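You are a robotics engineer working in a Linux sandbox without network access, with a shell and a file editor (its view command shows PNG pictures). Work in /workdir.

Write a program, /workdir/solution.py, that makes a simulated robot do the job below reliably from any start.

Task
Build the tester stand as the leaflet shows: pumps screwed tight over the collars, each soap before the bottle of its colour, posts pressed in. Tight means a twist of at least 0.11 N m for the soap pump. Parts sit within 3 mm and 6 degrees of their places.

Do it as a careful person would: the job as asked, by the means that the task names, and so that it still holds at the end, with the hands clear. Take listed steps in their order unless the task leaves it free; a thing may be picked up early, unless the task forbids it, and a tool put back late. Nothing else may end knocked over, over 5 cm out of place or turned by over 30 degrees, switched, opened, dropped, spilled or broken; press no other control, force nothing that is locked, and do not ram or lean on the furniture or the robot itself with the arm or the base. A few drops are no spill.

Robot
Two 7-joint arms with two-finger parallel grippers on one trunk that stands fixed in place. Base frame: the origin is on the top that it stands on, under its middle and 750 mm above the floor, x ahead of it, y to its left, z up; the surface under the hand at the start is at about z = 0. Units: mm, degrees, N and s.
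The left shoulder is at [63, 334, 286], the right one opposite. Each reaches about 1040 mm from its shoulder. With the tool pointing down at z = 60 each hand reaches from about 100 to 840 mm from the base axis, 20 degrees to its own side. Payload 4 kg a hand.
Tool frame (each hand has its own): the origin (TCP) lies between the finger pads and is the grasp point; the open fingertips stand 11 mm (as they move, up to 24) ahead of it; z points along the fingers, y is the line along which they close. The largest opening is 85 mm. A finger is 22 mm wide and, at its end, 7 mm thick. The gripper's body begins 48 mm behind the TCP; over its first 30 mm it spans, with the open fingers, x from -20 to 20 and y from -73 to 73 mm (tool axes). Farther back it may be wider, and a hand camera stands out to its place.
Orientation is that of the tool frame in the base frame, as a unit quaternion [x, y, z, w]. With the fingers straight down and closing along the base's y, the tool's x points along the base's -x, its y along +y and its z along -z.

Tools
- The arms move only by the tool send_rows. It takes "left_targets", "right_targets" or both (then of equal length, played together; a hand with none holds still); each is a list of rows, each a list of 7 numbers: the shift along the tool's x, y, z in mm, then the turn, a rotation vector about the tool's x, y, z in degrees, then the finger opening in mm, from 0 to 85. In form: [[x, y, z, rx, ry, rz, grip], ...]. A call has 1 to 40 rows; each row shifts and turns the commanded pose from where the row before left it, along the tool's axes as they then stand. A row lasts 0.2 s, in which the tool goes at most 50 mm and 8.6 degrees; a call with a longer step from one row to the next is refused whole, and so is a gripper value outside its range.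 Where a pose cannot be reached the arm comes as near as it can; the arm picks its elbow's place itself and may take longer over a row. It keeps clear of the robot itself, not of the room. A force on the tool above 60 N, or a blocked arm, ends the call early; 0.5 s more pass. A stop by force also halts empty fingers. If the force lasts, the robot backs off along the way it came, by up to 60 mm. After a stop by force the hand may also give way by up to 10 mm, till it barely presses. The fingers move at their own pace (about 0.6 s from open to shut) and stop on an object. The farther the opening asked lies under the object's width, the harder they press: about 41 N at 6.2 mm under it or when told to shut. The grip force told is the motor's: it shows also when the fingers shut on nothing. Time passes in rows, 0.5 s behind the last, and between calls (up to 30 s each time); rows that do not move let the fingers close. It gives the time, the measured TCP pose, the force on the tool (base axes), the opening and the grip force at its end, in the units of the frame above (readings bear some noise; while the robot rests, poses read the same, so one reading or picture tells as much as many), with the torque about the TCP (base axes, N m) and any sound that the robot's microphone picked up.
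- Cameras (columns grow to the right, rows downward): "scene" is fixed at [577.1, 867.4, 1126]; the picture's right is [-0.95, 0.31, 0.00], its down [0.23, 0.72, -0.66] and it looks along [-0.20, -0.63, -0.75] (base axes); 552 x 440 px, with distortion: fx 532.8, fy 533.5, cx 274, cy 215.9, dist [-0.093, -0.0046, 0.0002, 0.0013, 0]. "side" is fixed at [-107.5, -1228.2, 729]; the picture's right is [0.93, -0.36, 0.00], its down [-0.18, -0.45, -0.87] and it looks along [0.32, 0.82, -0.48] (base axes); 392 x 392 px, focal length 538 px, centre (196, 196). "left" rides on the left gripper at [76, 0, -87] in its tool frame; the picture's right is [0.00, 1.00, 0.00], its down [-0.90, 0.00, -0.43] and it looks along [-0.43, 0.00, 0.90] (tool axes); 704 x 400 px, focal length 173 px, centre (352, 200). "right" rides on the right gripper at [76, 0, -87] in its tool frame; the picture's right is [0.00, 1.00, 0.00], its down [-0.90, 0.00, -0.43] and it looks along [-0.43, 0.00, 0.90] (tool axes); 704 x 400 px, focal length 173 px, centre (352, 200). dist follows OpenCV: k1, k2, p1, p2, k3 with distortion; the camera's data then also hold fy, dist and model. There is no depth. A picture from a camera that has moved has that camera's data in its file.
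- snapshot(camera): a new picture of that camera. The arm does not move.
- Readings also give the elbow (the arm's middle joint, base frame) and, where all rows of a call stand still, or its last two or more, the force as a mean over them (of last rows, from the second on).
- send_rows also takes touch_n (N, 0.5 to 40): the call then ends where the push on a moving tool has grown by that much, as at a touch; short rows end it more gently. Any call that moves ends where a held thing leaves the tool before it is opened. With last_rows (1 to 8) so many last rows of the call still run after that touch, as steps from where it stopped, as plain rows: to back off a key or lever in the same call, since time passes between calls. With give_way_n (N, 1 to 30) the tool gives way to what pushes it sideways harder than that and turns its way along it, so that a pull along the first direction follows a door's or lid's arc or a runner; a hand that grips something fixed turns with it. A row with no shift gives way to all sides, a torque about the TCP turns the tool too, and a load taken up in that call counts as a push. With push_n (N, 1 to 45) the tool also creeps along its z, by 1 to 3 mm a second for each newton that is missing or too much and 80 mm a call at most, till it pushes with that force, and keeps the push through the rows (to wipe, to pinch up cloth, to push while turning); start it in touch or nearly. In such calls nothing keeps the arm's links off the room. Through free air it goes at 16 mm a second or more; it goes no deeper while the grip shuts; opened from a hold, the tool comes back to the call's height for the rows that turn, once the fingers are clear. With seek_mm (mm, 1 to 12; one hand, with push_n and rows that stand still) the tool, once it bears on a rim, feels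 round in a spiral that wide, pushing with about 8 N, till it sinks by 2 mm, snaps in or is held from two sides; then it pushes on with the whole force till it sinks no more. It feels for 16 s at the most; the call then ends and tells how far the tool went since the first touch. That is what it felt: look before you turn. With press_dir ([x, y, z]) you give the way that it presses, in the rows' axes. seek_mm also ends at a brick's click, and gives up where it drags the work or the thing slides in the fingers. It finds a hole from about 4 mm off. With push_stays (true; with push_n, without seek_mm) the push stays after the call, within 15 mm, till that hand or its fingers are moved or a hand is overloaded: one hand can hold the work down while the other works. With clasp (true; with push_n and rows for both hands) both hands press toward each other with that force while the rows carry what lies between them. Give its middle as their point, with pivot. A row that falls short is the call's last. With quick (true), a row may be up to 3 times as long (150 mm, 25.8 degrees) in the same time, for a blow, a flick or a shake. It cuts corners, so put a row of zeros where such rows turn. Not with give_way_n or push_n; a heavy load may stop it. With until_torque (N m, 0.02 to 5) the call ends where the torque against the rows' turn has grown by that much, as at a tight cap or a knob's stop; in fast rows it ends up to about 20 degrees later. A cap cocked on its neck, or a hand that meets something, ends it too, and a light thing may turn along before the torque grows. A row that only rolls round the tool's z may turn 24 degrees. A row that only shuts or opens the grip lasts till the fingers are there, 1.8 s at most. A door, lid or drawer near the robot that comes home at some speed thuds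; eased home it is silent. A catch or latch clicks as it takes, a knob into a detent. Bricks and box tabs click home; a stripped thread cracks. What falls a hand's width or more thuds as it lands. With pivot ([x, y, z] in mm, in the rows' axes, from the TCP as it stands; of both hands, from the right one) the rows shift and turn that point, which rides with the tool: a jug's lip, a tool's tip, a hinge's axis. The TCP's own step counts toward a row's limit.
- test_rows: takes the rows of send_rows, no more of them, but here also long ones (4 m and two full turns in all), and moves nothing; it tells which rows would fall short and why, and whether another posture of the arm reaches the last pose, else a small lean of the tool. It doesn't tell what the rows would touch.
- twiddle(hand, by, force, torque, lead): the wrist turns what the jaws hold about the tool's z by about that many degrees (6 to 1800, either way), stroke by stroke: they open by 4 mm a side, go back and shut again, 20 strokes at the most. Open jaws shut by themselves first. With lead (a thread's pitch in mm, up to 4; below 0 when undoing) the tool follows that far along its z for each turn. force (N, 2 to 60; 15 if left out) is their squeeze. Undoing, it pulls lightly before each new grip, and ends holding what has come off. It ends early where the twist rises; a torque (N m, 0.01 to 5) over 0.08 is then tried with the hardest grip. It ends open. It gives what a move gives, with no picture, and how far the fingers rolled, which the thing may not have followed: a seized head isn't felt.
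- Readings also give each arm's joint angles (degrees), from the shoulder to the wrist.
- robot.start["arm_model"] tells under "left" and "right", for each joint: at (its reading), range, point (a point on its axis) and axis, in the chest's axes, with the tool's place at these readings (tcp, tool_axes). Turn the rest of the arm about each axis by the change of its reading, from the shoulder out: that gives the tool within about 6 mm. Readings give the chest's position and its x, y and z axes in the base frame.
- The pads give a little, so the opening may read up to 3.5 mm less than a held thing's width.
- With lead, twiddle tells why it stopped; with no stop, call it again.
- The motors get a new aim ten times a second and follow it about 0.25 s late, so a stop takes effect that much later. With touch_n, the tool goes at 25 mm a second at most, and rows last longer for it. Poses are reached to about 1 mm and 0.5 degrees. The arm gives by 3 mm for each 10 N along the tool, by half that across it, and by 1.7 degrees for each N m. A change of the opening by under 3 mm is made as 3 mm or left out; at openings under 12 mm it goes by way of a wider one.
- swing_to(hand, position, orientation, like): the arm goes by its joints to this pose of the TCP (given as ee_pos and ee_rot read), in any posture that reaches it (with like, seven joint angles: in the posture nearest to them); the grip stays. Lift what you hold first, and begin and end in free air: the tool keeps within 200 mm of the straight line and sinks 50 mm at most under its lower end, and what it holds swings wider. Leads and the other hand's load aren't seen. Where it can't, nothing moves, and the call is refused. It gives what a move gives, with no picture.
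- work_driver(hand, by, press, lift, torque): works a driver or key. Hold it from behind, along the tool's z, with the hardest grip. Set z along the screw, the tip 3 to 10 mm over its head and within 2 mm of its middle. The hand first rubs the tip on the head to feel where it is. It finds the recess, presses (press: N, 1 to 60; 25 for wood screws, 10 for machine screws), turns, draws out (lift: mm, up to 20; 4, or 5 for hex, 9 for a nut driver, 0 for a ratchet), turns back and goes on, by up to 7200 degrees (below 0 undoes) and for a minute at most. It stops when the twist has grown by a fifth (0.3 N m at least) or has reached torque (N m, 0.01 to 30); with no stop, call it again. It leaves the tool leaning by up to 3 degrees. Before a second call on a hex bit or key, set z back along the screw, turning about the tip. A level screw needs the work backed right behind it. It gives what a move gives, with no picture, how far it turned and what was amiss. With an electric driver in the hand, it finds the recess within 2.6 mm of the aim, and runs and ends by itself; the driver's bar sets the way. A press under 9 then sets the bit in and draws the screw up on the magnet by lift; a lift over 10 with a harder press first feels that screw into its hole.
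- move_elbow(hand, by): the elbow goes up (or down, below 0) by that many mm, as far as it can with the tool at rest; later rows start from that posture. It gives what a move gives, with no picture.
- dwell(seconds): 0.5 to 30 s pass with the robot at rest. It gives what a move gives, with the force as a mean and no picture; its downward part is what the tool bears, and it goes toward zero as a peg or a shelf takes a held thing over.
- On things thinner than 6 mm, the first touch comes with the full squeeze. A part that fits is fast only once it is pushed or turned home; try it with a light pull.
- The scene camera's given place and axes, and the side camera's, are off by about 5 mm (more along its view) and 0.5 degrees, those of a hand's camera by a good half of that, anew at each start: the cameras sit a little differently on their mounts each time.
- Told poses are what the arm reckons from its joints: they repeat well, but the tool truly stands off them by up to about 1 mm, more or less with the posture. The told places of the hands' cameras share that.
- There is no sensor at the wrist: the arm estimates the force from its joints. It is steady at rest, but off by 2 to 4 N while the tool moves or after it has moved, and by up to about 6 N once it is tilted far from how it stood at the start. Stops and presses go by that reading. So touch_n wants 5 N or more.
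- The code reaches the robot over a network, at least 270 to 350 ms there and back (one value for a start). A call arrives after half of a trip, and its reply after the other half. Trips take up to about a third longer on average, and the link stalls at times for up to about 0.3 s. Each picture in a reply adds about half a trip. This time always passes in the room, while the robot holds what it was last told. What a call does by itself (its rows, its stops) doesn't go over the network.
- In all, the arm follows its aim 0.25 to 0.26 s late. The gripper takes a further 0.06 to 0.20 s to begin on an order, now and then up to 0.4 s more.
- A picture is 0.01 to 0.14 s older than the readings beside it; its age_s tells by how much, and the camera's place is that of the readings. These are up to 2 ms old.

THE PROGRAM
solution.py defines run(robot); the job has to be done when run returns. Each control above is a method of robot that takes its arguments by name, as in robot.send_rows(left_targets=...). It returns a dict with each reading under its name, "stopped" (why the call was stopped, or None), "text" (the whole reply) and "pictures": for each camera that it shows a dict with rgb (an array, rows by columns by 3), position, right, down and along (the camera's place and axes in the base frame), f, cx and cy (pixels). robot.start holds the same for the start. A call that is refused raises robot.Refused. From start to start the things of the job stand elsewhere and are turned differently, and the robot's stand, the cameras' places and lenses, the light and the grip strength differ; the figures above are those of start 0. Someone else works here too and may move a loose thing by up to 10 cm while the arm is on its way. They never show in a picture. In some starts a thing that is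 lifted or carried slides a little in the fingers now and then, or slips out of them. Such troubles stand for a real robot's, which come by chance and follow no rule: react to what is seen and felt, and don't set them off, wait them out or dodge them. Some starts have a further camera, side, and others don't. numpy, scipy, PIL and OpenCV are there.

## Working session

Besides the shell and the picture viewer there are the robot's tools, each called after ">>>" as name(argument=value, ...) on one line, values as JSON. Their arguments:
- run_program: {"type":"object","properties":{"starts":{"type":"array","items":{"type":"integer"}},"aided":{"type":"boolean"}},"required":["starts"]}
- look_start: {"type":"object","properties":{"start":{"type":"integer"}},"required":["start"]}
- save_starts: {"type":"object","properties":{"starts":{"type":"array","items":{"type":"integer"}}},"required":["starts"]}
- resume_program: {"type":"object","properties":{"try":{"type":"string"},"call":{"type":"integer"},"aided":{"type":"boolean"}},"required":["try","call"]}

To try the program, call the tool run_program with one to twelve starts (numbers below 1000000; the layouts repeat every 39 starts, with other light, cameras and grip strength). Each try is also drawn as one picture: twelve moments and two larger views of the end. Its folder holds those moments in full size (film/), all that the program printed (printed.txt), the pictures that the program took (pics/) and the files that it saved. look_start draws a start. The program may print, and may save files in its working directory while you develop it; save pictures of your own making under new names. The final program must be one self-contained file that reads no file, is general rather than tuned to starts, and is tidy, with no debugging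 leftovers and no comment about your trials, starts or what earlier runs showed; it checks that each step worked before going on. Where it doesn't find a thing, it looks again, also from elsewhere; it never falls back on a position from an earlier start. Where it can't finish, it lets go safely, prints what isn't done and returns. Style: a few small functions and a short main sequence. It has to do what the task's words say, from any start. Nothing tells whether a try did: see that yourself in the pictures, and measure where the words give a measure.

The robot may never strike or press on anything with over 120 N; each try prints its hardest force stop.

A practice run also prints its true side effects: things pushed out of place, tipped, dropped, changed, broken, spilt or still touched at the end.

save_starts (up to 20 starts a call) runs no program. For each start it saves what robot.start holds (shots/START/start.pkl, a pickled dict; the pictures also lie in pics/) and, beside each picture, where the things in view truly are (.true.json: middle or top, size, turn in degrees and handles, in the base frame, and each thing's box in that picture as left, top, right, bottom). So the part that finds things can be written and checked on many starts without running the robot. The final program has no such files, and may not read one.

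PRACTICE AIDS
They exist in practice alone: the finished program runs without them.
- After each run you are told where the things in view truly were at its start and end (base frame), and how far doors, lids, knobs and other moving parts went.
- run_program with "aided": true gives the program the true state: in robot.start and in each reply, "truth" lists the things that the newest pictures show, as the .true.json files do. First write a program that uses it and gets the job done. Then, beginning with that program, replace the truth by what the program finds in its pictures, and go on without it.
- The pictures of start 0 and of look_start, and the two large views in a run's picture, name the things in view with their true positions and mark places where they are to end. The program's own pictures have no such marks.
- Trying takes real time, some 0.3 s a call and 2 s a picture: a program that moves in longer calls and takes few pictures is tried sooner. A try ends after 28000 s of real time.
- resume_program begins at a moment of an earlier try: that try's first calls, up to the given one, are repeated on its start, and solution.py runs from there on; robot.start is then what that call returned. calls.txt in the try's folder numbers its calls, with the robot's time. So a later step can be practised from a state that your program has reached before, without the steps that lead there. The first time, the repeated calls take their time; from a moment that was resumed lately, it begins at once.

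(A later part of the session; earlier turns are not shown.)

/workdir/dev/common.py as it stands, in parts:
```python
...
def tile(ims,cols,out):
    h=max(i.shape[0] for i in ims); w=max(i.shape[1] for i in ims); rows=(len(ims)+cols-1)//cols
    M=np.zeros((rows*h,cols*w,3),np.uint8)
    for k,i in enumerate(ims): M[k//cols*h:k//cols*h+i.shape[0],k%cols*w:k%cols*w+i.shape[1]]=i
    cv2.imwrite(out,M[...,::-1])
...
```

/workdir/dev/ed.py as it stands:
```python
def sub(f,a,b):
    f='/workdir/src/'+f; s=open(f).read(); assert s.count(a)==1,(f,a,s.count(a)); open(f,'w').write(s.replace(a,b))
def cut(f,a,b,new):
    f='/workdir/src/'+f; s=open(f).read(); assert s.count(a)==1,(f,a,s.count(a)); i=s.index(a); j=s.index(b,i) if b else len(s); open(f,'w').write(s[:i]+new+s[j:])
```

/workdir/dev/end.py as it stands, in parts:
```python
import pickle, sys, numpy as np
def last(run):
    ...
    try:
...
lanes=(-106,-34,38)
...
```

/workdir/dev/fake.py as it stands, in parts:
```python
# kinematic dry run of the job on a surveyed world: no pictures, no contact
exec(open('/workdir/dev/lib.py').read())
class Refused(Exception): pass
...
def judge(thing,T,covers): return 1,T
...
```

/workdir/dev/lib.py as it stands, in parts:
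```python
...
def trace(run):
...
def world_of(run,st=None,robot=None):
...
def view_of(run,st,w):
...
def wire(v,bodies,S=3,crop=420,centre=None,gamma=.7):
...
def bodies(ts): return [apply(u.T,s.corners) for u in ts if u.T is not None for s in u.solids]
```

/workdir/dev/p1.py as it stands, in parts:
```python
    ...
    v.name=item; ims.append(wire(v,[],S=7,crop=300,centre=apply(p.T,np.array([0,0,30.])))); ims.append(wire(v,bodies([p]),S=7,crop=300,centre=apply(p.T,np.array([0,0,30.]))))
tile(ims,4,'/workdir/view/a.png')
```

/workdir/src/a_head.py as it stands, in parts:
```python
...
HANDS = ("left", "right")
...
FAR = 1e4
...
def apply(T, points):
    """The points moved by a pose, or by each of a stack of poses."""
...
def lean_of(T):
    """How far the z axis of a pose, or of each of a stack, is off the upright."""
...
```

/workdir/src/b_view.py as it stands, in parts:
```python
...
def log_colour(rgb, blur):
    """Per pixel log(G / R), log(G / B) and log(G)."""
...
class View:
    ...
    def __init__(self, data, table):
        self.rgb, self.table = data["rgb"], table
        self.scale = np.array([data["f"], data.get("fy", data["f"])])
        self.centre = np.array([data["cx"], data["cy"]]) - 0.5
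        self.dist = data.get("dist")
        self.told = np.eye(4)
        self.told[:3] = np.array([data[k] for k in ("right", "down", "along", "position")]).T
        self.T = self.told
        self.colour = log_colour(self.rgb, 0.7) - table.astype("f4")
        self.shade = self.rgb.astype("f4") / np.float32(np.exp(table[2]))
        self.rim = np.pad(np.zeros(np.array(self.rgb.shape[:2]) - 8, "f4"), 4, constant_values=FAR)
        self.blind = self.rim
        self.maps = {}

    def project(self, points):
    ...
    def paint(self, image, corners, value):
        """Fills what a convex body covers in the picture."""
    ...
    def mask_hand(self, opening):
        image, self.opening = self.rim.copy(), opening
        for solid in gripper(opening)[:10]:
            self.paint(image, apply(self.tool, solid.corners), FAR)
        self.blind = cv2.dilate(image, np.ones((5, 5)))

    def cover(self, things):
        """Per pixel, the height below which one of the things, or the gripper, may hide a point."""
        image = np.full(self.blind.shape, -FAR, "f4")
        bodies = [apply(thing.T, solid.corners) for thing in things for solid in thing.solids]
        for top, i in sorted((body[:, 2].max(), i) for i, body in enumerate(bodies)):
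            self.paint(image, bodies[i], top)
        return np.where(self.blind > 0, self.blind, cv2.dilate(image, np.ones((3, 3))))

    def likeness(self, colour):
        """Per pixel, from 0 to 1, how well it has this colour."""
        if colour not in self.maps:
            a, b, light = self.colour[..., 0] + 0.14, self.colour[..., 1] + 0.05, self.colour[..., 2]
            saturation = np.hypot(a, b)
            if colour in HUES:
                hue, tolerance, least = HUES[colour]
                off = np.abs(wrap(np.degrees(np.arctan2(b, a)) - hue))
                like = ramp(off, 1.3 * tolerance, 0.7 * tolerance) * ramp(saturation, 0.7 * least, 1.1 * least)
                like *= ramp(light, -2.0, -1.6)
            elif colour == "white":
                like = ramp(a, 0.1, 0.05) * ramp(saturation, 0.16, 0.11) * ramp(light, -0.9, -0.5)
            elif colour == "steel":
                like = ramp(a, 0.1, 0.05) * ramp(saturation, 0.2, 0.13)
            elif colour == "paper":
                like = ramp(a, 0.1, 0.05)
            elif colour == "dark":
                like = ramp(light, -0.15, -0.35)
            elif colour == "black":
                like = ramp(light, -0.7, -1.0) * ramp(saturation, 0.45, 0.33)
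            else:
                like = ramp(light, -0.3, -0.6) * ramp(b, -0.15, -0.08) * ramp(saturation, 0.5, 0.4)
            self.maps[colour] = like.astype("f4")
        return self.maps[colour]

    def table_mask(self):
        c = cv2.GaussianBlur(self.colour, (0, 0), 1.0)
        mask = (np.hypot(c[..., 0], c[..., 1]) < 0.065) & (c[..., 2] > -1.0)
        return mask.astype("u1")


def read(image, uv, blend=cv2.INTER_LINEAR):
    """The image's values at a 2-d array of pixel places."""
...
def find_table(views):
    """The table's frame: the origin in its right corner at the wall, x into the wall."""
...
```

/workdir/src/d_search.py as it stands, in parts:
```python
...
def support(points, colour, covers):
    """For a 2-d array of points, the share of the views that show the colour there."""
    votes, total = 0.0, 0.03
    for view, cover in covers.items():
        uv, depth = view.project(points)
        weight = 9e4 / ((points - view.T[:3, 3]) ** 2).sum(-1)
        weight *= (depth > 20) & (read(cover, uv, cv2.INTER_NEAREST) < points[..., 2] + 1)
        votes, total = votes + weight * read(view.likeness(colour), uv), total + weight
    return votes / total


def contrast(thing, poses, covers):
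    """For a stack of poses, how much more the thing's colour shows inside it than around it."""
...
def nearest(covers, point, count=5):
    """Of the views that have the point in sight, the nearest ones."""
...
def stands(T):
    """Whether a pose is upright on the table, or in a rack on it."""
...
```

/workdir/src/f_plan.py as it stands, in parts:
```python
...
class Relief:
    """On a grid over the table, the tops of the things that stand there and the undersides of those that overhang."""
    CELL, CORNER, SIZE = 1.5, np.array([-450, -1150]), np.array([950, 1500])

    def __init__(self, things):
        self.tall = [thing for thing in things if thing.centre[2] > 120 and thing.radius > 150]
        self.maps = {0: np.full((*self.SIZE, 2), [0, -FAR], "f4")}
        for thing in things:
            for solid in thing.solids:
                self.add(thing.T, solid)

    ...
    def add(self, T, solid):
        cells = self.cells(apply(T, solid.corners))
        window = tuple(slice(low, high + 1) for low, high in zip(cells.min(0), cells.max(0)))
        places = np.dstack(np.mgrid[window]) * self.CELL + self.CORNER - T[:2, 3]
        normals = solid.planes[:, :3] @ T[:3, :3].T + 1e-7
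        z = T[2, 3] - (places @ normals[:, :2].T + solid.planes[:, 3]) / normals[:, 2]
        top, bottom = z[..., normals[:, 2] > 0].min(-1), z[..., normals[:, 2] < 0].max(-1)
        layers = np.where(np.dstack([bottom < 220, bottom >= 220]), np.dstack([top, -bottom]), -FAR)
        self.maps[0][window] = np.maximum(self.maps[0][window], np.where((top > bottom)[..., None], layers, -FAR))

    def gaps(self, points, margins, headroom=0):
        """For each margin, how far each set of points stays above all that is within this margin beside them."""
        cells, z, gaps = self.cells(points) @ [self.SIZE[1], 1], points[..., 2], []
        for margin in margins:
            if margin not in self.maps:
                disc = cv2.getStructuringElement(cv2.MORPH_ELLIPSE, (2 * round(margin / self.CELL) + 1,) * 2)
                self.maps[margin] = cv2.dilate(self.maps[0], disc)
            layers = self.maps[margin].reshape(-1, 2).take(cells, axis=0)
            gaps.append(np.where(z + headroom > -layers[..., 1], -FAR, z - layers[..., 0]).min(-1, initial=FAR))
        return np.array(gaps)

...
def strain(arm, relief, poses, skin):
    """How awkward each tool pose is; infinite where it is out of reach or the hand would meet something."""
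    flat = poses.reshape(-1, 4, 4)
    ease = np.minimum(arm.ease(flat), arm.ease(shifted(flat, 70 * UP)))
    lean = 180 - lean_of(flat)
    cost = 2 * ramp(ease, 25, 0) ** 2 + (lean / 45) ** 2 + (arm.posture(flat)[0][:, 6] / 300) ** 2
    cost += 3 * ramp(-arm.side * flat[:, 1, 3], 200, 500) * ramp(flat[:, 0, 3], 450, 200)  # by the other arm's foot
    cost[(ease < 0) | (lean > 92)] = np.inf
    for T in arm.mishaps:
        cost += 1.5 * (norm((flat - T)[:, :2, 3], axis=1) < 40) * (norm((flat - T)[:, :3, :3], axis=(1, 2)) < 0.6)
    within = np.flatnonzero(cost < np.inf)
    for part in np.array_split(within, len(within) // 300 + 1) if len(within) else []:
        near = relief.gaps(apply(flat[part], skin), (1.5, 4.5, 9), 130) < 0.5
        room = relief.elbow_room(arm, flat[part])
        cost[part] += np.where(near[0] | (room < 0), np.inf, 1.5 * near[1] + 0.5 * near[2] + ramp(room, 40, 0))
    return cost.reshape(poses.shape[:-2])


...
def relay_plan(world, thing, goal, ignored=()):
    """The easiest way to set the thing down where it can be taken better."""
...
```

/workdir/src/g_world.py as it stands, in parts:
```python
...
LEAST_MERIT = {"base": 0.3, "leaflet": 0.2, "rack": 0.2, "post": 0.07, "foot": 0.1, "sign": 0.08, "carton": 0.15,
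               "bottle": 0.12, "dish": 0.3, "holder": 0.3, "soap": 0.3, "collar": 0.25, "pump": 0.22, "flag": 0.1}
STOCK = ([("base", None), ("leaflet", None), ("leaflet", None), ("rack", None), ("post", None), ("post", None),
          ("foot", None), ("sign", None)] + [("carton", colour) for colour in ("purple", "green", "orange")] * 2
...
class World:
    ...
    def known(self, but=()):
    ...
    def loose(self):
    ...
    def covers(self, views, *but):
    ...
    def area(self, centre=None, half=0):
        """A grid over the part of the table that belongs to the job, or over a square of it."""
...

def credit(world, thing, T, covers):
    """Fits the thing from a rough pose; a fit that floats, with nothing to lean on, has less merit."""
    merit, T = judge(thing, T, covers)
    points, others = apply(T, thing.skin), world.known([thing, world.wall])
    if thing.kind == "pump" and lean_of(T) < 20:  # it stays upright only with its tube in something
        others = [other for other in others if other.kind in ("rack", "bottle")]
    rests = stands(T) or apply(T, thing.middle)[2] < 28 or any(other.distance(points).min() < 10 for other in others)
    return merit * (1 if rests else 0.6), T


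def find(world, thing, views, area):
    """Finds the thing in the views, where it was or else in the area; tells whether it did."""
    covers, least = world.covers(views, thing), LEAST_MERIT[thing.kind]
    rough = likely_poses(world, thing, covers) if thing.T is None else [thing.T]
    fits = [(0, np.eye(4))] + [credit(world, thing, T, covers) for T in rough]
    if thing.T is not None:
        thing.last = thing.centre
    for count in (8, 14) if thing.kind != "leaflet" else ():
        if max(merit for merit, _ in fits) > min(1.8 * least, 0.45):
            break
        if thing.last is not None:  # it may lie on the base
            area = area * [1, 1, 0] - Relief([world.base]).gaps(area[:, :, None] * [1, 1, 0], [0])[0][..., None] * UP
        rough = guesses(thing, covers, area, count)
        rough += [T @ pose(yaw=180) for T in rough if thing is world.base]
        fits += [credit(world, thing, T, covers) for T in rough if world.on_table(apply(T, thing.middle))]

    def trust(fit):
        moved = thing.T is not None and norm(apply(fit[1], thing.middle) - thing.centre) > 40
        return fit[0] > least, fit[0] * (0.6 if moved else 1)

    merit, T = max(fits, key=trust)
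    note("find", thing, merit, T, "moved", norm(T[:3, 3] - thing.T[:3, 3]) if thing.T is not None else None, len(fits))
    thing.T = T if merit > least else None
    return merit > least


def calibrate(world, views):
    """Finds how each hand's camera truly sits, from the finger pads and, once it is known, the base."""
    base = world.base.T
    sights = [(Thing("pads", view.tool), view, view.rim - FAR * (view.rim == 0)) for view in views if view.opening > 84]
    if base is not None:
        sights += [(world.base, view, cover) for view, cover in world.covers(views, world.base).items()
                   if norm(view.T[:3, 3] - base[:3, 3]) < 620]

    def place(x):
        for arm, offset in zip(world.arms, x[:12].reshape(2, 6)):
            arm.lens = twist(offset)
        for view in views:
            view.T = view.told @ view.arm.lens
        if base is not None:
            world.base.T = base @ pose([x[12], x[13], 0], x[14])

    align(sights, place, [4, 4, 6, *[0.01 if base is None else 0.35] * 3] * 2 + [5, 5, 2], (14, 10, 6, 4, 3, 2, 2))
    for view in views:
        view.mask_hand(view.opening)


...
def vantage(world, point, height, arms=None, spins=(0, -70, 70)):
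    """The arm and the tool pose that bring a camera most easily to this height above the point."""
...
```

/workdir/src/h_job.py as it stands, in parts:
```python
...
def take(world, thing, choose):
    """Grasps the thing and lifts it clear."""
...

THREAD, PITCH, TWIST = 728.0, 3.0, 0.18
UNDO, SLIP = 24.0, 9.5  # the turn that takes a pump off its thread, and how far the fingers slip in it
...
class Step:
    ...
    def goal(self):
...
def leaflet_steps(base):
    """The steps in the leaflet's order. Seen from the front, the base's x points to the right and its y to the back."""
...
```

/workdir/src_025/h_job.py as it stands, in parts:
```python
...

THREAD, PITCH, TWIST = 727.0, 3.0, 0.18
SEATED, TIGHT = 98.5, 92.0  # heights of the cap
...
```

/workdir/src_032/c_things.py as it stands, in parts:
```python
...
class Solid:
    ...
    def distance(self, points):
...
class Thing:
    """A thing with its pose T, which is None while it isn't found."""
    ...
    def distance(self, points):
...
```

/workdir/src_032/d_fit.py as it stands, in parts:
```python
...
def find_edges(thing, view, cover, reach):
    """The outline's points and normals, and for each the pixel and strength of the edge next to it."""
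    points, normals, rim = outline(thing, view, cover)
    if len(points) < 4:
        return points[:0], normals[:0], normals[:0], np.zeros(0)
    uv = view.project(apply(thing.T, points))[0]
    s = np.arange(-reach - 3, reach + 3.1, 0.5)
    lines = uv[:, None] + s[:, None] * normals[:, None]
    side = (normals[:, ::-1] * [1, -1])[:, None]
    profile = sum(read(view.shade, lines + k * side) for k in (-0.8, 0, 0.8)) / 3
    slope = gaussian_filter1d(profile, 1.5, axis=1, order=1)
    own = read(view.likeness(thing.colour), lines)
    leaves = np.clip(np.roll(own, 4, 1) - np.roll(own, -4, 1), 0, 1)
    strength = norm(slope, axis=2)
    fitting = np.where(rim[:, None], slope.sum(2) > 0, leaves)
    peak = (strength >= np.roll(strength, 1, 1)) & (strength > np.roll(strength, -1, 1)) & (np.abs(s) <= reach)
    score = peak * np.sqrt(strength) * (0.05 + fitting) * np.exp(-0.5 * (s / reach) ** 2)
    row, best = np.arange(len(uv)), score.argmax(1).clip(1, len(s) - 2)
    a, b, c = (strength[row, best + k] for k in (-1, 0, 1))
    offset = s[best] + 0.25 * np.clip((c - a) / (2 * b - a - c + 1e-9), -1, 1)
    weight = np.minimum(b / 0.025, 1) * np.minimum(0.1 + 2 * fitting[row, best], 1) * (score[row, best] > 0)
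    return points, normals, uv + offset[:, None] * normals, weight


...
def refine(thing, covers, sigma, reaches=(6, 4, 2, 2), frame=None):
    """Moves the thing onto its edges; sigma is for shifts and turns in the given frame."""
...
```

```bash
cd /workdir; free -m; ls runs/035_start17 runs/035_start37 runs/035_start6 runs/035_start18 2>&1; cat runs/035_start17/printed.txt; tail -5 runs/035_start17/log.txt | cut -c1-200; tail -3 runs/035_start17/calls.txt; for s in 37 6 18; do tail -3 runs/035_start$s/log.txt | cut -c1-200; done; dmesg 2>/dev/null | tail -5; ps aux --sort=-rss | head -5
```

```text
               total        used        free      shared  buff/cache   available
Mem:            3984         359        3517          13         345        3624
Swap:              0           0           0
runs/035_start17:
calls.txt
film
film.png
log.txt
pics
printed.txt
solution.py
trace.pkl

runs/035_start18:
log.txt
pics
printed.txt
solution.py
trace.pkl

runs/035_start37:
log.txt
pics
printed.txt
solution.py
trace.pkl

runs/035_start6:
log.txt
pics
printed.txt
solution.py
trace.pkl
  30 l look
  31 t118 l send_  [343.7 44.9 162.4 yaw -45.1 lean 0.3] w85.2 F[0.7 0.5 0. ] q3 -6 q7 -3 
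  32 l look
  33 t124 l send_  [378.3 -83.0 163.8 yaw 74.8 lean 0.3] w85.2 F[ 0.   0.3 -1. ] q3 24 q7 -114 
  34 l look
32 118.5 s snapshot
33 123.7 s send_rows
34 124.0 s snapshot
#28 t84 c20 find collar 0.43  [270.4 263.8 0.0 yaw 125.4 lean 0.0] moved None 7
#28 t84 c21 find collar 0.39  [180.6 303.2 0.0 yaw -130.0 lean 0.0] moved None 5
#28 t84 c21 find collar 0.20  [385.5 315.3 0.0 yaw -176.5 lean 0.0] moved None 3
#28 t85 c22 find pump 0.59  [462.3 218.9 17.1 yaw -77.8 lean 88.4] moved None 9
#28 t85 c45 find pump 0.48  [338.2 295.6 18.4 yaw 43.1 lean 90.6] moved None 9
#28 t85 c60 find pump 0.52  [410.9 444.7 14.8 yaw 89.4 lean 89.7] moved None 8
#28 t83 c19 find collar 0.77  [209.0 546.2 -0.0 yaw 103.7 lean 0.0] moved None 2
#28 t83 c21 find pump 0.58  [239.4 257.4 17.3 yaw -14.5 lean 101.2] moved None 9
#28 t83 c45 find pump 0.45  [362.7 393.4 16.4 yaw -88.9 lean 91.2] moved None 9
USER       PID %CPU %MEM    VSZ   RSS TTY      STAT START   TIME COMMAND
root         1  0.7  0.3  66684 14484 ?        S<Ll Dec23   7:01 /process_api --firecracker-init --addr 0.0.0.0:2024 --max-ws-buffer-size 32768 --block-local-connections --log-vsock-port 5002 --control-vsock-port 5001 --listen-vsock-port 2024 --tcp-readiness-only --auth-required
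agent    31536  0.0  0.1   7112  4236 ?        R    13:16   0:00 ps aux --sort=-rss
agent      445  0.0  0.0   6128  3384 ?        Ss   Dec23   0:01 bash /dev/fd/3
```

```bash
cd /workdir; cat > dev/mem.py <<'EOF'
exec(open('/workdir/dev/lib.py').read())
import resource
def rss(s): print(s, resource.getrusage(resource.RUSAGE_SELF).ru_maxrss//1024,'MB', round(time.process_time()),'s')
note=lambda *a:0
rss('start')
run=sys.argv[1]; tr=trace(run); w=world_of(run,tr[0]); rss('world')
views=[view_of(run,s,w) for s in tr[:10]]; rss('views')
calibrate(w,views); w.table=w.wall.T=find_table(views); find(w,w.base,views,w.area()); calibrate(w,views); rss('cal')
for t in w.things+w.loose():
    if t.T is None: find(w,t,views,w.area())
rss('found')
for a in w.arms: a.rest=tr[12]['arms'][HANDS.index(a.hand)]['rest']
[vantage(w,w.base.centre,250,[a],[0]) for a in w.arms]; rss('vantage')
views+=[view_of(run,s,w) for s in tr[10:16]]; calibrate(w,views)
for t in w.known([w.base]):
    if t.kind in LEAST_MERIT: t.T=judge(t,t.T,w.covers(views,t))[1]
rss('sharp'); del views
p=[t for t in w.things if t.kind=='pump'][0]; st=leaflet_steps(w.base)[0]; relay_plan(w,p,st.goal()); rss('plan')
EOF
python3 dev/mem.py 035_start7
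```

```text
start 82 MB 1 s
world 136 MB 2 s
views 192 MB 2 s
cal 249 MB 4 s
found 373 MB 21 s
vantage 420 MB 21 s
sharp 484 MB 29 s
plan 484 MB 32 s
```

```bash
cd /workdir; python3 dev/trk.py $(ls runs | grep -E '^035_start(4|7|8|13|14|16|20|22)$'); python3 dev/end.py $(ls runs | grep -E '^035_start(4|7|8|13|14|16|20|22)$'); grep -h beside runs/035*/log.txt; for s in 4 7 8 13 14 16 20 22; do echo -n "$s: "; grep -E "^#.* (pump [01]|stroke.*torque|undo 180.00 557)" runs/035_start$s/log.txt | awk '{ if ($4=="pump") printf "%d%s ", $NF+90, ($(NF-2)>103?"c":""); else if ($4=="undo") printf "UNDO "; else printf "T%d| ", $7}'; echo; done
```

```text
start13  l n36 m0.89 mean -1.6  0.3 sd 0.5 0.8 t[,3.4,1.9,-2.9] r n26 m0.88 mean -0.2  0.4 sd 0.3 0.4 t[,0.5,-4.,-1.6]
start14  l n43 m0.88 mean  0.8  0.1 sd 0.5 0.5 t[3.3,0.,1.7] r n24 m0.89 mean  0.6 -0.7 sd 0.3 0.4 t[-0.1,0.3,-3.8]
start16  l n41 m0.86 mean  0.6  0.1 sd 0.4 0.4 t[-0.9,1.3,-3.2] r n24 m0.91 mean  0.9 -0.8 sd 0.3 0.4 t[,0.5,-1.,-0.8]
start20  l n37 m0.89 mean  0.2  0.3 sd 0.3 0.4 t[3.,2.9,0.2] r n30 m0.89 mean -0.4 -0.3 sd 0.3 0.2 t[1.7,1.4,4.3]
start22  l n33 m0.88 mean  0.2 -0.6 sd 0.4 0.9 t[,0.1,1.,-3.2] r n34 m0.94 mean -0.4 -0.2 sd 0.2 0.5 t[-1.1,2.1,-1.2]
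start4   l n26 m0.85 mean  0.4 -0.1 sd 0.4 0.4 t[,0.1,-1.9,0.5] r n31 m0.86 mean  0.3 -0.4 sd 0.5 0.6 t[0.5,1.9,0.1]
start7   l n34 m0.87 mean  0.1 -0.4 sd 0.2 0.7 t[1.3,1.3,4.5] r n35 m0.90 mean -0.6 -0.5 sd 0.3 0.6 t[-0.4,-2.6,-5.8]
start8   l n35 m0.88 mean  0.1  0.8 sd 0.5 0.6 t[,0.2,-1.2,-7.1] r n36 m0.90 mean  0.5  0.2 sd 0.3 0.5 t[-2.4,0.8,1.5]
035_start13 bot 0.3,0.7,0.5 col 0.9,1.5,0.7 dis 1.1,0.6,0.9 rou 1.0,0.9,0.9 hol 0.4 sig 2.1
035_start14 bot 0.4,0.7,0.5 col 0.9,1.1,1.8 dis 0.9,0.9,1.4 rou 1.4,0.9,2.2 hol 1.0 sig 1.1
035_start16 bot 0.6,0.8,0.1 col 1.3,0.5,0.1 dis 1.4,1.8,0.5 rou 1.8,1.3,1.3 hol 0.2 sig 1.1
035_start20 bot 1.1,0.9,0.8 col 1.1,0.7,1.5 dis 0.3,1.3,0.9 rou 0.7,0.1,0.3 hol 0.7 sig 0.4
035_start22 bot 0.6,0.5,0.6 col 1.2,0.6,0.7 dis 0.4,1.6,0.8 rou 0.9,1.0,0.8 hol 1.0 sig 1.0
035_start4 bot 1.0,0.1,1.3 col 0.6,1.6,0.9 dis 0.9,0.7,0.7 rou 1.5,1.5,1.0 hol 1.0 sig 1.1
035_start7 bot 0.9,0.7,0.5 col 1.6,0.9,2.3 dis 0.8,1.0,1.7 rou 0.3,1.1,0.3 hol 1.0 sig 1.4
035_start8 bot 1.0,0.0,0.0 col 1.0,1.4,1.4 dis 0.4,0.4,1.1 rou 0.6,3.8,1.9 hol 1.0 sig 331.1
bottle [0.14 0.  ] [0.37 0.56]
collar [-0.   -0.11] [0.83 0.86]
dish [-0.03 -0.24] [0.78 0.59]
round [0.21 0.33] [1.06 0.78]
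holder [0.1  0.25] [0.5  0.61]
sign [-0.12  0.61] [0.66 0.88]
#589 t2172 c268 beside 0.64 
#547 t1984 c238 beside -0.43 
#625 t2325 c264 beside 0.58 
#600 t2136 c271 beside 1.17 
#657 t2356 c299 beside 1.58 
#669 t2379 c300 beside 0.10 
#575 t2175 c507 beside -0.45 
#646 t2452 c249 beside -0.14 
4: T0| T0| T0| T0| T0| T0| T0| 105 9 T732| 0 T0| T0| T0| T0| T0| T0| T0| T0| 162 23c 8 T722| 1 T0| T0| T0| T0| T0| T0| T0| T0| T0| T0| T0| T0| T0| T0| T0| 
7: T0| T0| T0| T0| T0| T0| T0| -19c 31 12 4 9 T722| 6 UNDO 21 18 3 5 T723| 3 T0| T0| T0| T0| -74 6 T722| 2 T0| T0| T0| T0| T0| T0| T0| 0 8 T729| 3 
8: T0| T0| T0| T0| T0| T0| T0| 213c 12 8 T722| 6 UNDO 25 15 9 T723| 5 UNDO 20 19 7 T722| 0 T0| T0| T0| T0| -8 2 6 T722| 2 T0| T0| T0| T0| T0| T0| T0| 221 3 6 T722| -3 
13: T0| T0| T0| T0| T0| T0| T0| T0| T0| T0| -44 3 9 T722| 0 T0| T0| T0| T0| T0| T0| T0| -54 8 T722| 0 T0| T0| T0| T0| T0| T0| T0| -46 10 T723| 2 
14: T0| T0| T0| T0| T0| T0| T0| T0| T0| -49 4 10 T732| 1 T0| T0| T0| T0| 110c 230 7 T723| 0 T0| T0| T0| T0| 147 10 T722| 2 
16: T0| T0| T0| T0| T0| T0| T0| T0| T0| T0| -37 9 T729| 6 UNDO 22 18 10 T732| 3 T0| T0| T0| T0| T0| T0| T0| 164 8 T729| 2 T0| T0| T0| T0| T0| T0| T0| 74 5 T729| 1 
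20: T0| T0| T0| T0| T0| T0| T0| T0| T0| T0| T0| 161c 31 6 T732| -4 T0| T0| T0| T0| T0| -16c 18 9 T732| 3 T0| T0| T0| T0| T0| T0| T0| T0| 190 5 T722| -3 
22: T0| T0| T0| T0| T0| T0| T0| T0| T0| T0| T0| T0| -85 6 T722| -5 UNDO 12 17 10 T723| 0 T0| T0| T0| T0| T0| T0| T0| -67c 2 9 T722| -1 T0| T0| T0| T0| T0| T0| T0| 63 6 T722| 1 
```

```bash
cd /workdir; cat > /tmp/e4.py <<'EOF'
exec(open('/workdir/dev/ed.py').read())
sub('b_view.py','''        self.colour = log_colour(self.rgb, 0.7) - table.astype("f4")
        self.shade = self.rgb.astype("f4") / np.float32(np.exp(table[2]))
        self.rim = np.pad(np.zeros(np.array(self.rgb.shape[:2]) - 8, "f4"), 4, constant_values=FAR)
        self.blind = self.rim
        self.maps = {}
''','''        self.blind = self.rim = np.pad(np.zeros(np.array(self.rgb.shape[:2]) - 8, "u1"), 4, constant_values=1)
        self.maps = {}

    def colours(self):
        return log_colour(self.rgb, 0.7) - self.table.astype("f4")
''')
sub('b_view.py','''            self.paint(image, apply(self.tool, solid.corners), FAR)
''','''            self.paint(image, apply(self.tool, solid.corners), 1)
''')
sub('b_view.py','''        image = np.full(self.blind.shape, -FAR, "f4")
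''','''        image = np.full(self.blind.shape, -FAR, "i2")
''')
sub('b_view.py','''        return np.where(self.blind > 0, self.blind, cv2.dilate(image, np.ones((3, 3))))
''','''        return np.where(self.blind, np.int16(FAR), cv2.dilate(image, np.ones((3, 3))))
''')
sub('b_view.py','''    def likeness(self, colour):
        """Per pixel, from 0 to 1, how well it has this colour."""
        if colour not in self.maps:
            a, b, light = self.colour[..., 0] + 0.14, self.colour[..., 1] + 0.05, self.colour[..., 2]
''','''    def likeness(self, colour, uv):
        """From 0 to 1, how well the pixels have this colour."""
        if colour not in self.maps:
            a, b, light = cv2.split(self.colours() + np.float32([0.14, 0.05, 0]))
''')
sub('b_view.py','''            self.maps[colour] = like.astype("f4")
        return self.maps[colour]
''','''            self.maps[colour] = np.uint8(255 * like + 0.5)
        return read(self.maps[colour], uv) / 255
''')
sub('b_view.py','cv2.GaussianBlur(self.colour, (0, 0), 1.0)','cv2.GaussianBlur(self.colours(), (0, 0), 1.0)')
sub('d_fit.py','''    profile = sum(read(view.shade, lines + k * side) for k in (-0.8, 0, 0.8)) / 3
''','''    image = view.rgb.astype("f4")
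    profile = sum(read(image, lines + k * side) for k in (-0.8, 0, 0.8)) / 3 / np.exp(view.table[2])
''')
sub('d_fit.py','read(view.likeness(thing.colour), lines)','view.likeness(thing.colour, lines)')
sub('d_search.py','read(view.likeness(colour), uv)','view.likeness(colour, uv)')
sub('g_world.py','view.rim - FAR * (view.rim == 0))','np.int16(np.where(view.rim, FAR, -FAR)))')
sub('f_plan.py','''        self.maps = {0: np.full((*self.SIZE, 2), [0, -FAR], "f4")}
''','''        self.maps = {0: np.full((*self.SIZE, 2), [0, -FAR * self.GRAIN], "i2")}
''')
sub('f_plan.py','''    CELL, CORNER, SIZE = 1.5, np.array''','''    CELL, GRAIN, CORNER, SIZE = 1.5, 3, np.array''')
sub('f_plan.py','''        self.maps[0][window] = np.maximum(self.maps[0][window], np.where((top > bottom)[..., None], layers, -FAR))
''','''        layers = np.where((top > bottom)[..., None], np.clip(layers, -FAR, FAR), -FAR)
        self.maps[0][window] = np.maximum(self.maps[0][window], np.rint(layers * self.GRAIN))
''')
sub('f_plan.py','''.take(cells, axis=0)
''','''.take(cells, axis=0) / np.float32(self.GRAIN)
''')
sub('f_plan.py','len(within) // 300 + 1','len(within) // 100 + 1')
sub('h_job.py','THREAD, PITCH, TWIST = 728.0','THREAD, PITCH, TWIST = 727.0')
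EOF
python3 /tmp/e4.py; grep -n "\.colour\b\|\.shade\|likeness\|\.blind\|\.rim\b" src/*.py | grep -v "thing.colour" | cut -c1-160; python3 dev/mem.py 035_start7
```

```text
src/b_view.py:53:        self.blind = self.rim = np.pad(np.zeros(np.array(self.rgb.shape[:2]) - 8, "u1"), 4, constant_values=1)
src/b_view.py:79:        image, self.opening = self.rim.copy(), opening
src/b_view.py:82:        self.blind = cv2.dilate(image, np.ones((5, 5)))
src/b_view.py:86:        image = np.full(self.blind.shape, -FAR, "i2")
src/b_view.py:90:        return np.where(self.blind, np.int16(FAR), cv2.dilate(image, np.ones((3, 3))))
src/b_view.py:92:    def likeness(self, colour, uv):
src/b_view.py:134:        seen |= read(mask * (view.blind == 0), view.project(grid)[0])
src/c_things.py:90:        self.kind, self.T, self.colour, self.solids = kind, T, colour or COLOURS.get(kind), SHAPES[kind]
src/c_things.py:105:        return self.kind if self.kind in COLOURS else f"{self.colour} {self.kind}"
src/d_search.py:15:        votes, total = votes + weight * view.likeness(colour, uv), total + weight
src/g_world.py:103:    sights = [(Thing("pads", view.tool), view, np.int16(np.where(view.rim, FAR, -FAR))) for view in views if view.opening > 84]
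src/h_job.py:412:        self.base, self.kind, self.place, self.colour, self.needs = base, kind, pose(position), colour, needs
src/h_job.py:416:        return f"{self.colour or ''} {self.kind} at {self.place[:2, 3].astype(int).tolist()}".strip()
start 82 MB 1 s
world 111 MB 1 s
views 116 MB 2 s
cal 138 MB 5 s
found 187 MB 28 s
vantage 211 MB 28 s
sharp 217 MB 36 s
plan 222 MB 39 s
```

```bash
cd /workdir; grep -nE "^#.* (STEP sign|TROUBLE|find sign|find foot|plan sign)" runs/035_start8/log.txt | head -12 | cut -c1-200; grep -nE "^#.*(find (leaflet|carton|rack|foot|flag|.* carton))" runs/035_start8/log.txt | head -14 | cut -c1-150; cat dev/t37.py; cat dev/feas.py | head -30
```

```text
35:#28 t84 c12 find foot 0.30  [569.6 -382.5 0.0 yaw -97.6 lean 0.0] moved None 2
36:#28 t84 c13 find sign 0.19  [527.2 244.9 5.0 yaw -93.5 lean 0.0] moved None 8
1052:#673 t2571 c255 STEP sign at [0, 79] [527.3 245.1 5.0 yaw -93.4 lean 0.0]  [inf] inf None
1064:#684 t2604 c258 find sign 0.17  [521.6 247.2 5.0 yaw -94.3 lean 0.0] moved 6.08 2
1065:#684 t2604 c259 find sign 0.17  [521.6 248.2 5.0 yaw -94.3 lean 0.0] moved 0.97 2
1066:#684 t2604 c259 TROUBLE sign at [0, 79] no hand gets at the sign  
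1069:#686 t2608 c259 STEP sign at [0, 79] [521.6 248.2 5.0 yaw -94.3 lean 0.0]  [inf] inf None
1080:#696 t2632 c262 find sign 0.16  [521.7 248.3 5.0 yaw -94.5 lean 0.0] moved 0.19 2
1081:#696 t2632 c262 find sign 0.16  [521.8 248.3 5.0 yaw -94.5 lean 0.0] moved 0.03 2
1082:#696 t2632 c262 TROUBLE sign at [0, 79] no hand gets at the sign  
1085:#698 t2636 c263 STEP sign at [0, 79] [521.8 248.3 5.0 yaw -94.5 lean 0.0]  [inf] inf None
1096:#708 t2663 c267 find sign 0.13  [522.7 272.5 5.0 yaw 85.8 lean 0.0] moved 24.18 6
30:#28 t84 c10 find leaflet 0.49  [652.5 -25.8 0.0 yaw 1.2 lean 0.0] moved None 8
31:#28 t84 c11 find leaflet 0.36  [645.6 851.7 0.0 yaw 0.1 lean 0.0] moved None 8
32:#28 t84 c11 find rack 0.48  [491.2 281.6 0.0 yaw -94.0 lean 0.0] moved None 2
35:#28 t84 c12 find foot 0.30  [569.6 -382.5 0.0 yaw -97.6 lean 0.0] moved None 2
37:#28 t84 c13 find purple carton 0.36  [299.5 615.8 0.0 yaw 93.6 lean 0.0] moved None 3
38:#28 t84 c13 find green carton 0.46  [442.9 505.9 0.0 yaw 87.4 lean 0.0] moved None 3
39:#28 t84 c14 find orange carton 0.46  [442.7 616.2 0.0 yaw -88.6 lean 0.0] moved None 3
40:#28 t84 c14 find purple carton 0.30  [371.1 506.3 0.0 yaw 92.4 lean 0.0] moved None 2
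41:#28 t84 c14 find green carton 0.35  [370.9 616.0 0.0 yaw 86.2 lean 0.0] moved None 2
42:#28 t84 c15 find orange carton 0.33  [299.9 505.8 0.0 yaw 88.4 lean 0.0] moved None 2
59:#28 t84 c27 find flag 0.47  [513.7 611.6 0.0 yaw -166.1 lean 0.0] moved None 2
# t37.py run n kind x y : grasp costs in the state of look n
exec(open('/workdir/dev/lib.py').read())
run,n,kind,x,y=sys.argv[1].replace('s','_start'),int(sys.argv[2]),sys.argv[3],float(sys.argv[4]),float(sys.argv[5])
w=world_of(run,next(s for s in trace(run) if s['n']>=n))
p=min([t for t in w.known() if t.kind==kind],key=lambda t:norm(t.T[:2,3]-[x,y]))
print(brief(p.T),'wall',apply(inv(w.table),p.centre)); steps=leaflet_steps(w.base); goal=[s for s in steps if s.takes(p)][-1].goal()
for arm in w.arms:
    arm.T=arm.rest; rel=w.relief(arm,[p])
    c,T=holds(arm,rel,p,[p.T],False)
    for i in np.argsort(c[0])[:8]:
        if c[0,i]<np.inf: print(arm.hand,c[0,i].round(1),GRIPS[kind][i//len(TILTS)][:3],TILTS[i%len(TILTS)],brief(T[0,i]),'roll',np.degrees(np.arcsin(T[0,i][2,1])).round(),'ease',arm.ease(T[0,i]).round(),'route',[route(arm,rel,arm.T,T[0,i],hand_skin(o,o),0) is not None for o in (85,15)], 'back',route(arm,rel,T[0,i],arm.T,hand_skin(15,15),0) is not None)
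t=time.process_time(); q=relay_plan(w,p,goal); print('relay',q.cost,q.goal is not None and brief(q.goal),time.process_time()-t)
# feas.py run|wN ... : the job's decisions without motion
exec(open('/workdir/dev/lib.py').read())
def note(*a): pass
def old_world(s):
    w=World(Stub(s)); L=pickle.load(open(f'/workdir/dev/w{s}.pkl','rb'))
    for k,T,c in L:
        if k=='wall': w.table=w.wall.T=T
        elif k not in('column','mast'): next(t for t in w.things if t.kind==k and t.T is None and (t.colour==c or k in COLOURS)).T=T
    for a in w.arms: a.rest=a.from_polar([heading(w.table[:,0])+a.side*75,400,340,0,0,0])
    return w
def take(world,thing,choose):
    p=choose()
    if p.cost==np.inf: raise Trouble(f'no hand gets at {thing} {brief(thing.T)}')
    hold=inv(p.pick)@thing.T; h=apply(inv(hold),np.array([0,0,fingertip(p.width)]))[2]
    if p.cost>float(os.environ.get('C',4.5)): OUT.append(f"{thing}@{thing.T[0,3]:.0f},{thing.T[1,3]:.0f} {p.cost:.1f}{p.arm.hand[0]} w{p.width:.0f} h{h:.0f} lean{180-lean_of(p.pick):.0f} roll{np.degrees(np.arcsin(abs(p.pick[2,1]))):.0f} put{180-lean_of(p.put):.0f}"+(' relay' if p.goal[2,3]<15 and thing.kind=='pump' else ''))
    world.active=p.arm; p.arm.held=None; global HELD; HELD=thing
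    for a in world.arms: a.T=a.rest
    p.arm.T=shifted(p.put,60*UP); return p
def insert(*a): return True
def release(*a): pass
def lay_down(world,arm,goals): HELD.T=goals[0]
def confirm(world,arm,thing,step): thing.T=step.goal()
def screw(world,step): stroke_plan(world,step.thing,-180)
def search(*a): pass
def review(*a): pass
def recover(world): raise KeyboardInterrupt
for run in sys.argv[1:]:
    w=old_world(int(run[1:])) if run[0]=='w' else world_of(run.replace('s','_start'))
    for a in w.arms: a.T=a.rest
    OUT=[]; steps=leaflet_steps(w.base); t=time.process_time()
```

View /workdir/runs/035_start8/film.png

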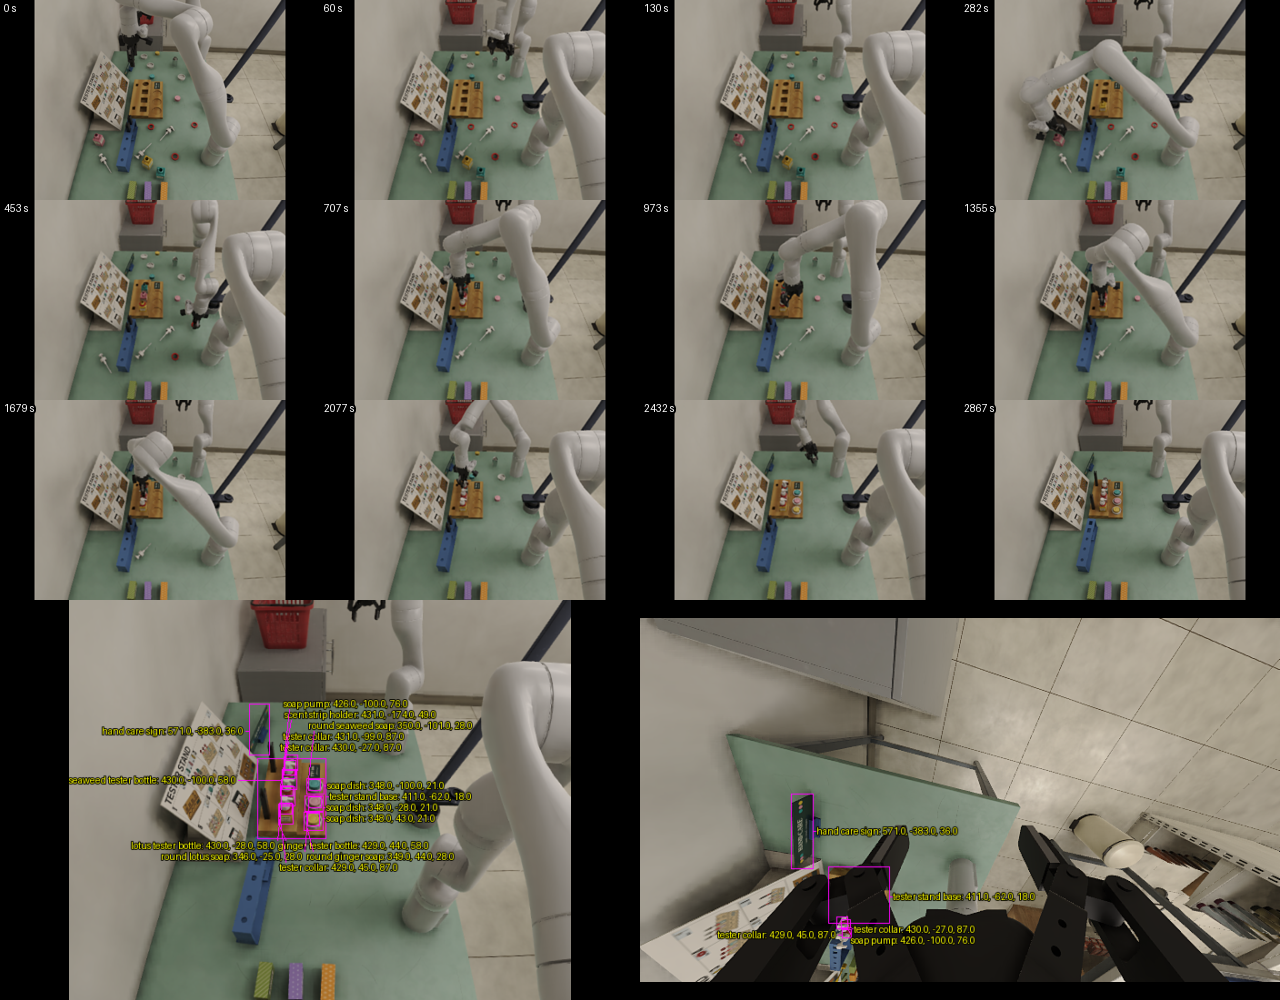

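```bash
cd /workdir; cat > /tmp/e5.py <<'EOF'
exec(open('/workdir/dev/ed.py').read())
cut('g_world.py','def credit(','def find(','''def credit(world, thing, T, covers):
    """Fits the thing from a rough pose; a fit that has nothing to keep it so has less merit."""
    merit, T = judge(thing, T, covers)
    points = apply(T, thing.skin)
    near = {other.kind for other in world.known([thing, world.wall]) if other.distance(points).min() < 10}
    if thing.kind in PROPS and lean_of(T) < 20:
        return merit * (1 if near & PROPS[thing.kind] else 0.35), T
    return merit * (1 if near or stands(T) or apply(T, thing.middle)[2] < 28 else 0.6), T


''')
sub('g_world.py','''STOCK = (''','''PROPS = {"pump": {"rack", "bottle"}, "sign": {"foot", "post"}}  # what these things need to stay upright
STOCK = (''')
EOF
python3 /tmp/e5.py; for f in runs/03[125]*/log.txt; do grep -m1 "find sign" $f | awk '{printf "%s/%s ", $6, $NF}'; done; echo; cat > dev/sv.py <<'EOF'
# sv.py RUN kinds : replays the survey's finds
exec(open('/workdir/dev/lib.py').read())
run=sys.argv[1].replace('s','_start'); tr=trace(run); w=world_of(run,tr[0]); _n=note
def note(*a):
    if a[1].kind in sys.argv[2].split(','): _n(*a)
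n=next(i for i,s in enumerate(tr) if s['things'][0][1] is not None)
views=[view_of(run,s,w) for s in tr[:n]]
calibrate(w,views); w.table=w.wall.T=find_table(views); find(w,w.base,views,w.area()); calibrate(w,views)
for t in w.things+w.loose():
    if t.T is None:
        find(w,t,views,w.area())
        if t.kind=='sign' and t.T is not None:
            cov=w.covers(views,t); near=nearest(cov,t.centre); u=Thing('sign',t.T); print(refine(u,near,[1,1,0,0,0,1]),contrast(u,u.T[None],near))
            tile([wire(v,bodies([t]),S=3,crop=400,centre=t.centre) for v in near],3,'/workdir/view/a.png')
EOF
python3 dev/sv.py 035s8 sign,foot,pump
```

```text
0.27/2 0.26/2 0.31/2 0.24/2 0.30/2 0.27/2 0.29/2 0.35/2 0.30/2 0.22/2 0.21/2 0.28/2 0.17/2 0.34/2 0.28/2 0.25/2 0.29/2 0.34/2 0.30/2 0.31/2 0.29/2 0.29/2 0.24/2 0.35/2 0.26/2 0.34/2 0.29/2 0.30/2 0.28/2 0.24/2 0.25/2 0.30/2 0.25/2 0.29/2 0.27/2 0.19/8 
  . find foot 0.30 [569.6 -382.5 0.0 yaw -97.6 lean 0.0] moved None 2
  . find sign 0.14 [570.7 -381.8 5.0 yaw -97.2 lean 0.0] moved None 14
0.5135558984524353 [0.3]
  . find pump 0.55 [605.4 368.0 17.3 yaw -50.6 lean 79.3] moved None 9
  . find pump 0.47 [414.8 314.0 14.8 yaw 50.1 lean 91.5] moved None 9
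  . find pump 0.46 [279.0 186.6 14.9 yaw -127.7 lean 91.9] moved None 9
```

View /workdir/view/a.png

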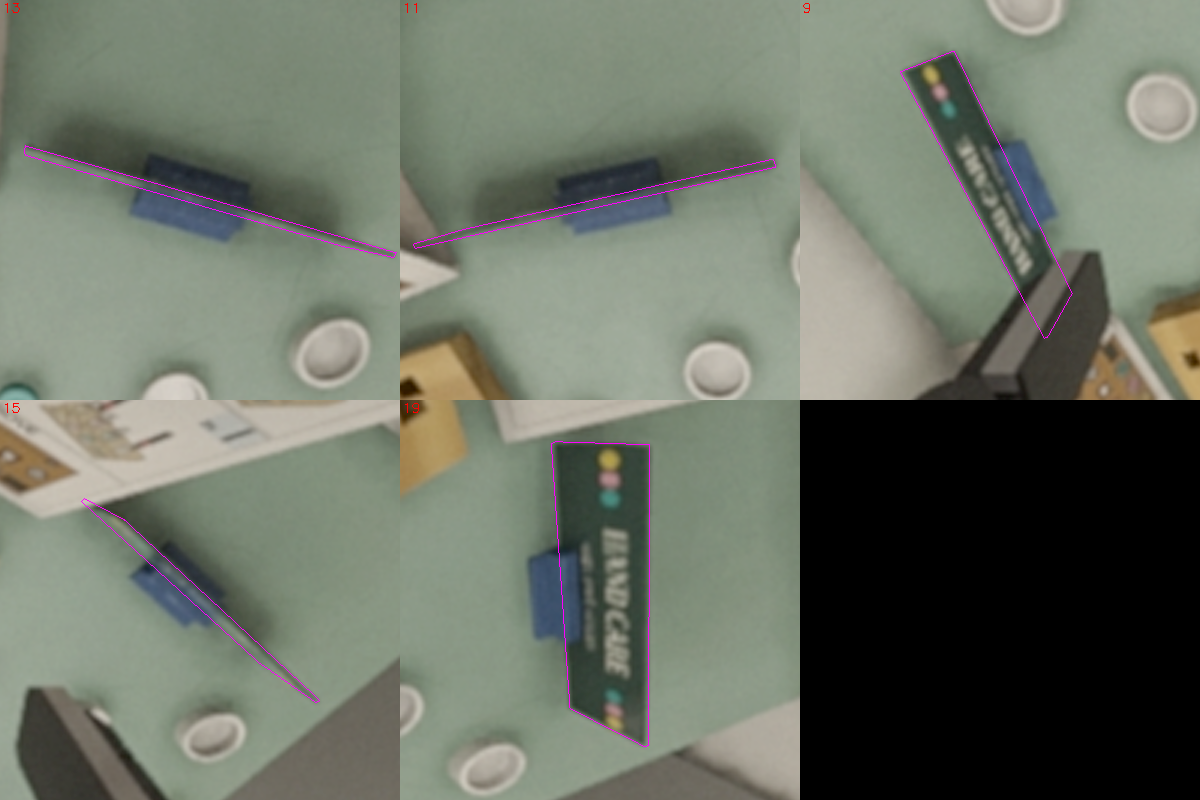

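```bash
cd /workdir; grep -nE "^#.* (STEP pump at \[38|TROUBLE|find pump|plan pump)" runs/035_start4/log.txt | sed -n '1,4p;20,50p' | cut -c1-220; grep -nE "^#.*(find (leaflet|rack|.* carton|flag))" runs/035_start4/log.txt | head -10 | cut -c1-120
```

```text
56:#28 t86 c32 find pump 0.53  [505.8 504.2 17.4 yaw -169.2 lean 77.7] moved None 9
57:#28 t86 c34 find pump 0.58  [555.3 449.9 14.5 yaw 60.1 lean 90.4] moved None 9
58:#28 t86 c60 find pump 0.34  [588.8 162.5 15.9 yaw -169.0 lean 79.0] moved None 23
261:#147 t498 c145 find pump 0.61  [505.6 503.2 16.8 yaw -169.9 lean 78.2] moved 0.84 2
477:#293 t1139 c227 find pump 0.44  [586.6 161.7 14.5 yaw -169.2 lean 80.1] moved 2.97 2
478:#293 t1139 c230 plan pump [586.7 161.8 14.6 yaw -169.4 lean 80.0] ERR [-2.3  3.6  2. ] tilt 79 inf None None None None
479:#293 t1139 c230 TROUBLE pump at [38, 19] no hand gets at the pump  
482:#295 t1147 c249 STEP pump at [38, 19] [586.7 161.8 14.6 yaw -169.4 lean 80.0]  [inf] inf None
495:#305 t1201 c257 find pump 0.46  [588.8 161.9 16.6 yaw -169.0 lean 78.4] moved 2.87 2
498:#305 t1201 c257 find pump 0.46  [588.8 161.8 16.6 yaw -168.9 lean 78.4] moved 0.04 2
499:#305 t1201 c257 TROUBLE pump at [38, 19] no hand gets at the pump  
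502:#307 t1205 c262 STEP pump at [38, 19] [588.8 161.8 16.6 yaw -168.9 lean 78.4]  [inf] 12.63 None
505:#309 t1223 c267 find pump 0.37  [588.5 161.4 19.2 yaw -168.9 lean 76.3] moved 2.67 7
506:#309 t1223 c270 plan pump [588.5 161.4 19.4 yaw -168.9 lean 76.1] ERR [-0.8  3.3  5.7] tilt 79 inf None None None None
507:#309 t1223 c270 TROUBLE pump at [38, 19] no hand gets at the pump  
510:#311 t1233 c288 STEP pump at [38, 19] [588.5 161.4 19.4 yaw -168.9 lean 76.1]  [inf] inf None
524:#322 t1295 c297 find pump 0.42  [588.8 161.8 16.4 yaw -169.1 lean 78.6] moved 3.11 2
527:#322 t1295 c297 find pump 0.42  [588.8 161.8 16.3 yaw -169.1 lean 78.7] moved 0.05 2
528:#322 t1295 c297 TROUBLE pump at [38, 19] no hand gets at the pump  
531:#324 t1299 c302 STEP pump at [38, 19] [588.8 161.8 16.3 yaw -169.1 lean 78.7]  [inf] 14.02 None
534:#326 t1317 c307 find pump 0.38  [588.4 161.6 17.4 yaw -169.2 lean 77.8] moved 1.12 9
535:#326 t1317 c310 plan pump [588.4 161.6 18.3 yaw -169.2 lean 77.0] ERR [-0.8  3.4  4.8] tilt 79 inf None None None None
536:#326 t1317 c310 TROUBLE pump at [38, 19] no hand gets at the pump  
539:#328 t1324 c329 STEP pump at [38, 19] [588.4 161.6 18.3 yaw -169.2 lean 77.0]  [inf] inf None
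554:#340 t1384 c338 find pump 0.42  [588.7 161.8 16.9 yaw -169.1 lean 78.2] moved 1.47 2
557:#340 t1384 c339 find pump 0.43  [588.7 161.8 16.9 yaw -169.2 lean 78.1] moved 0.04 2
558:#340 t1384 c339 TROUBLE pump at [38, 19] no hand gets at the pump  
561:#342 t1389 c357 STEP pump at [38, 19] [588.7 161.8 16.9 yaw -169.2 lean 78.1]  [inf] inf None
574:#352 t1441 c363 find pump 0.44  [588.5 161.9 17.5 yaw -169.2 lean 77.7] moved 0.57 2
577:#352 t1441 c363 find pump 0.44  [588.5 161.9 17.5 yaw -169.2 lean 77.7] moved 0.02 2
578:#352 t1441 c363 TROUBLE pump at [38, 19] no hand gets at the pump  
581:#354 t1445 c380 STEP pump at [38, 19] [588.5 161.9 17.5 yaw -169.2 lean 77.7]  [inf] inf None
594:#364 t1499 c386 find pump 0.45  [588.6 161.9 17.5 yaw -169.3 lean 77.6] moved 0.08 2
597:#364 t1499 c387 find pump 0.45  [588.6 161.9 17.5 yaw -169.3 lean 77.7] moved 0.02 2
598:#364 t1499 c387 TROUBLE pump at [38, 19] no hand gets at the pump  
30:#28 t86 c22 find leaflet 0.67  [493.1 -67.9 0.0 yaw -45.0 lean 0.0] moved None 8
31:#28 t86 c22 find leaflet 0.02  [898.9 388.5 0.0 yaw -38.6 lean 0.0] moved None 8
32:#28 t86 c22 find rack 0.49  [613.8 253.6 0.0 yaw 45.0 lean 0.0] moved None 2
37:#28 t86 c23 find purple carton 0.44  [690.8 519.1 0.0 yaw 46.9 lean 0.0] moved None 3
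38:#28 t86 c23 find green carton 0.50  [741.5 468.3 0.0 yaw -137.9 lean 0.0] moved None 3
39:#28 t86 c24 find orange carton 0.55  [640.3 569.7 0.0 yaw 43.0 lean 0.0] moved None 3
40:#28 t86 c24 find purple carton 0.41  [718.0 647.6 0.0 yaw -131.5 lean 0.0] moved None 2
41:#28 t86 c24 find green carton 0.33  [768.8 596.9 0.0 yaw -138.7 lean 0.0] moved None 2
42:#28 t86 c25 find orange carton 0.45  [819.9 546.3 0.0 yaw 46.4 lean 0.0] moved None 3
59:#28 t86 c61 find flag 0.49  [861.6 486.2 0.0 yaw -32.6 lean 0.0] moved None 2
```

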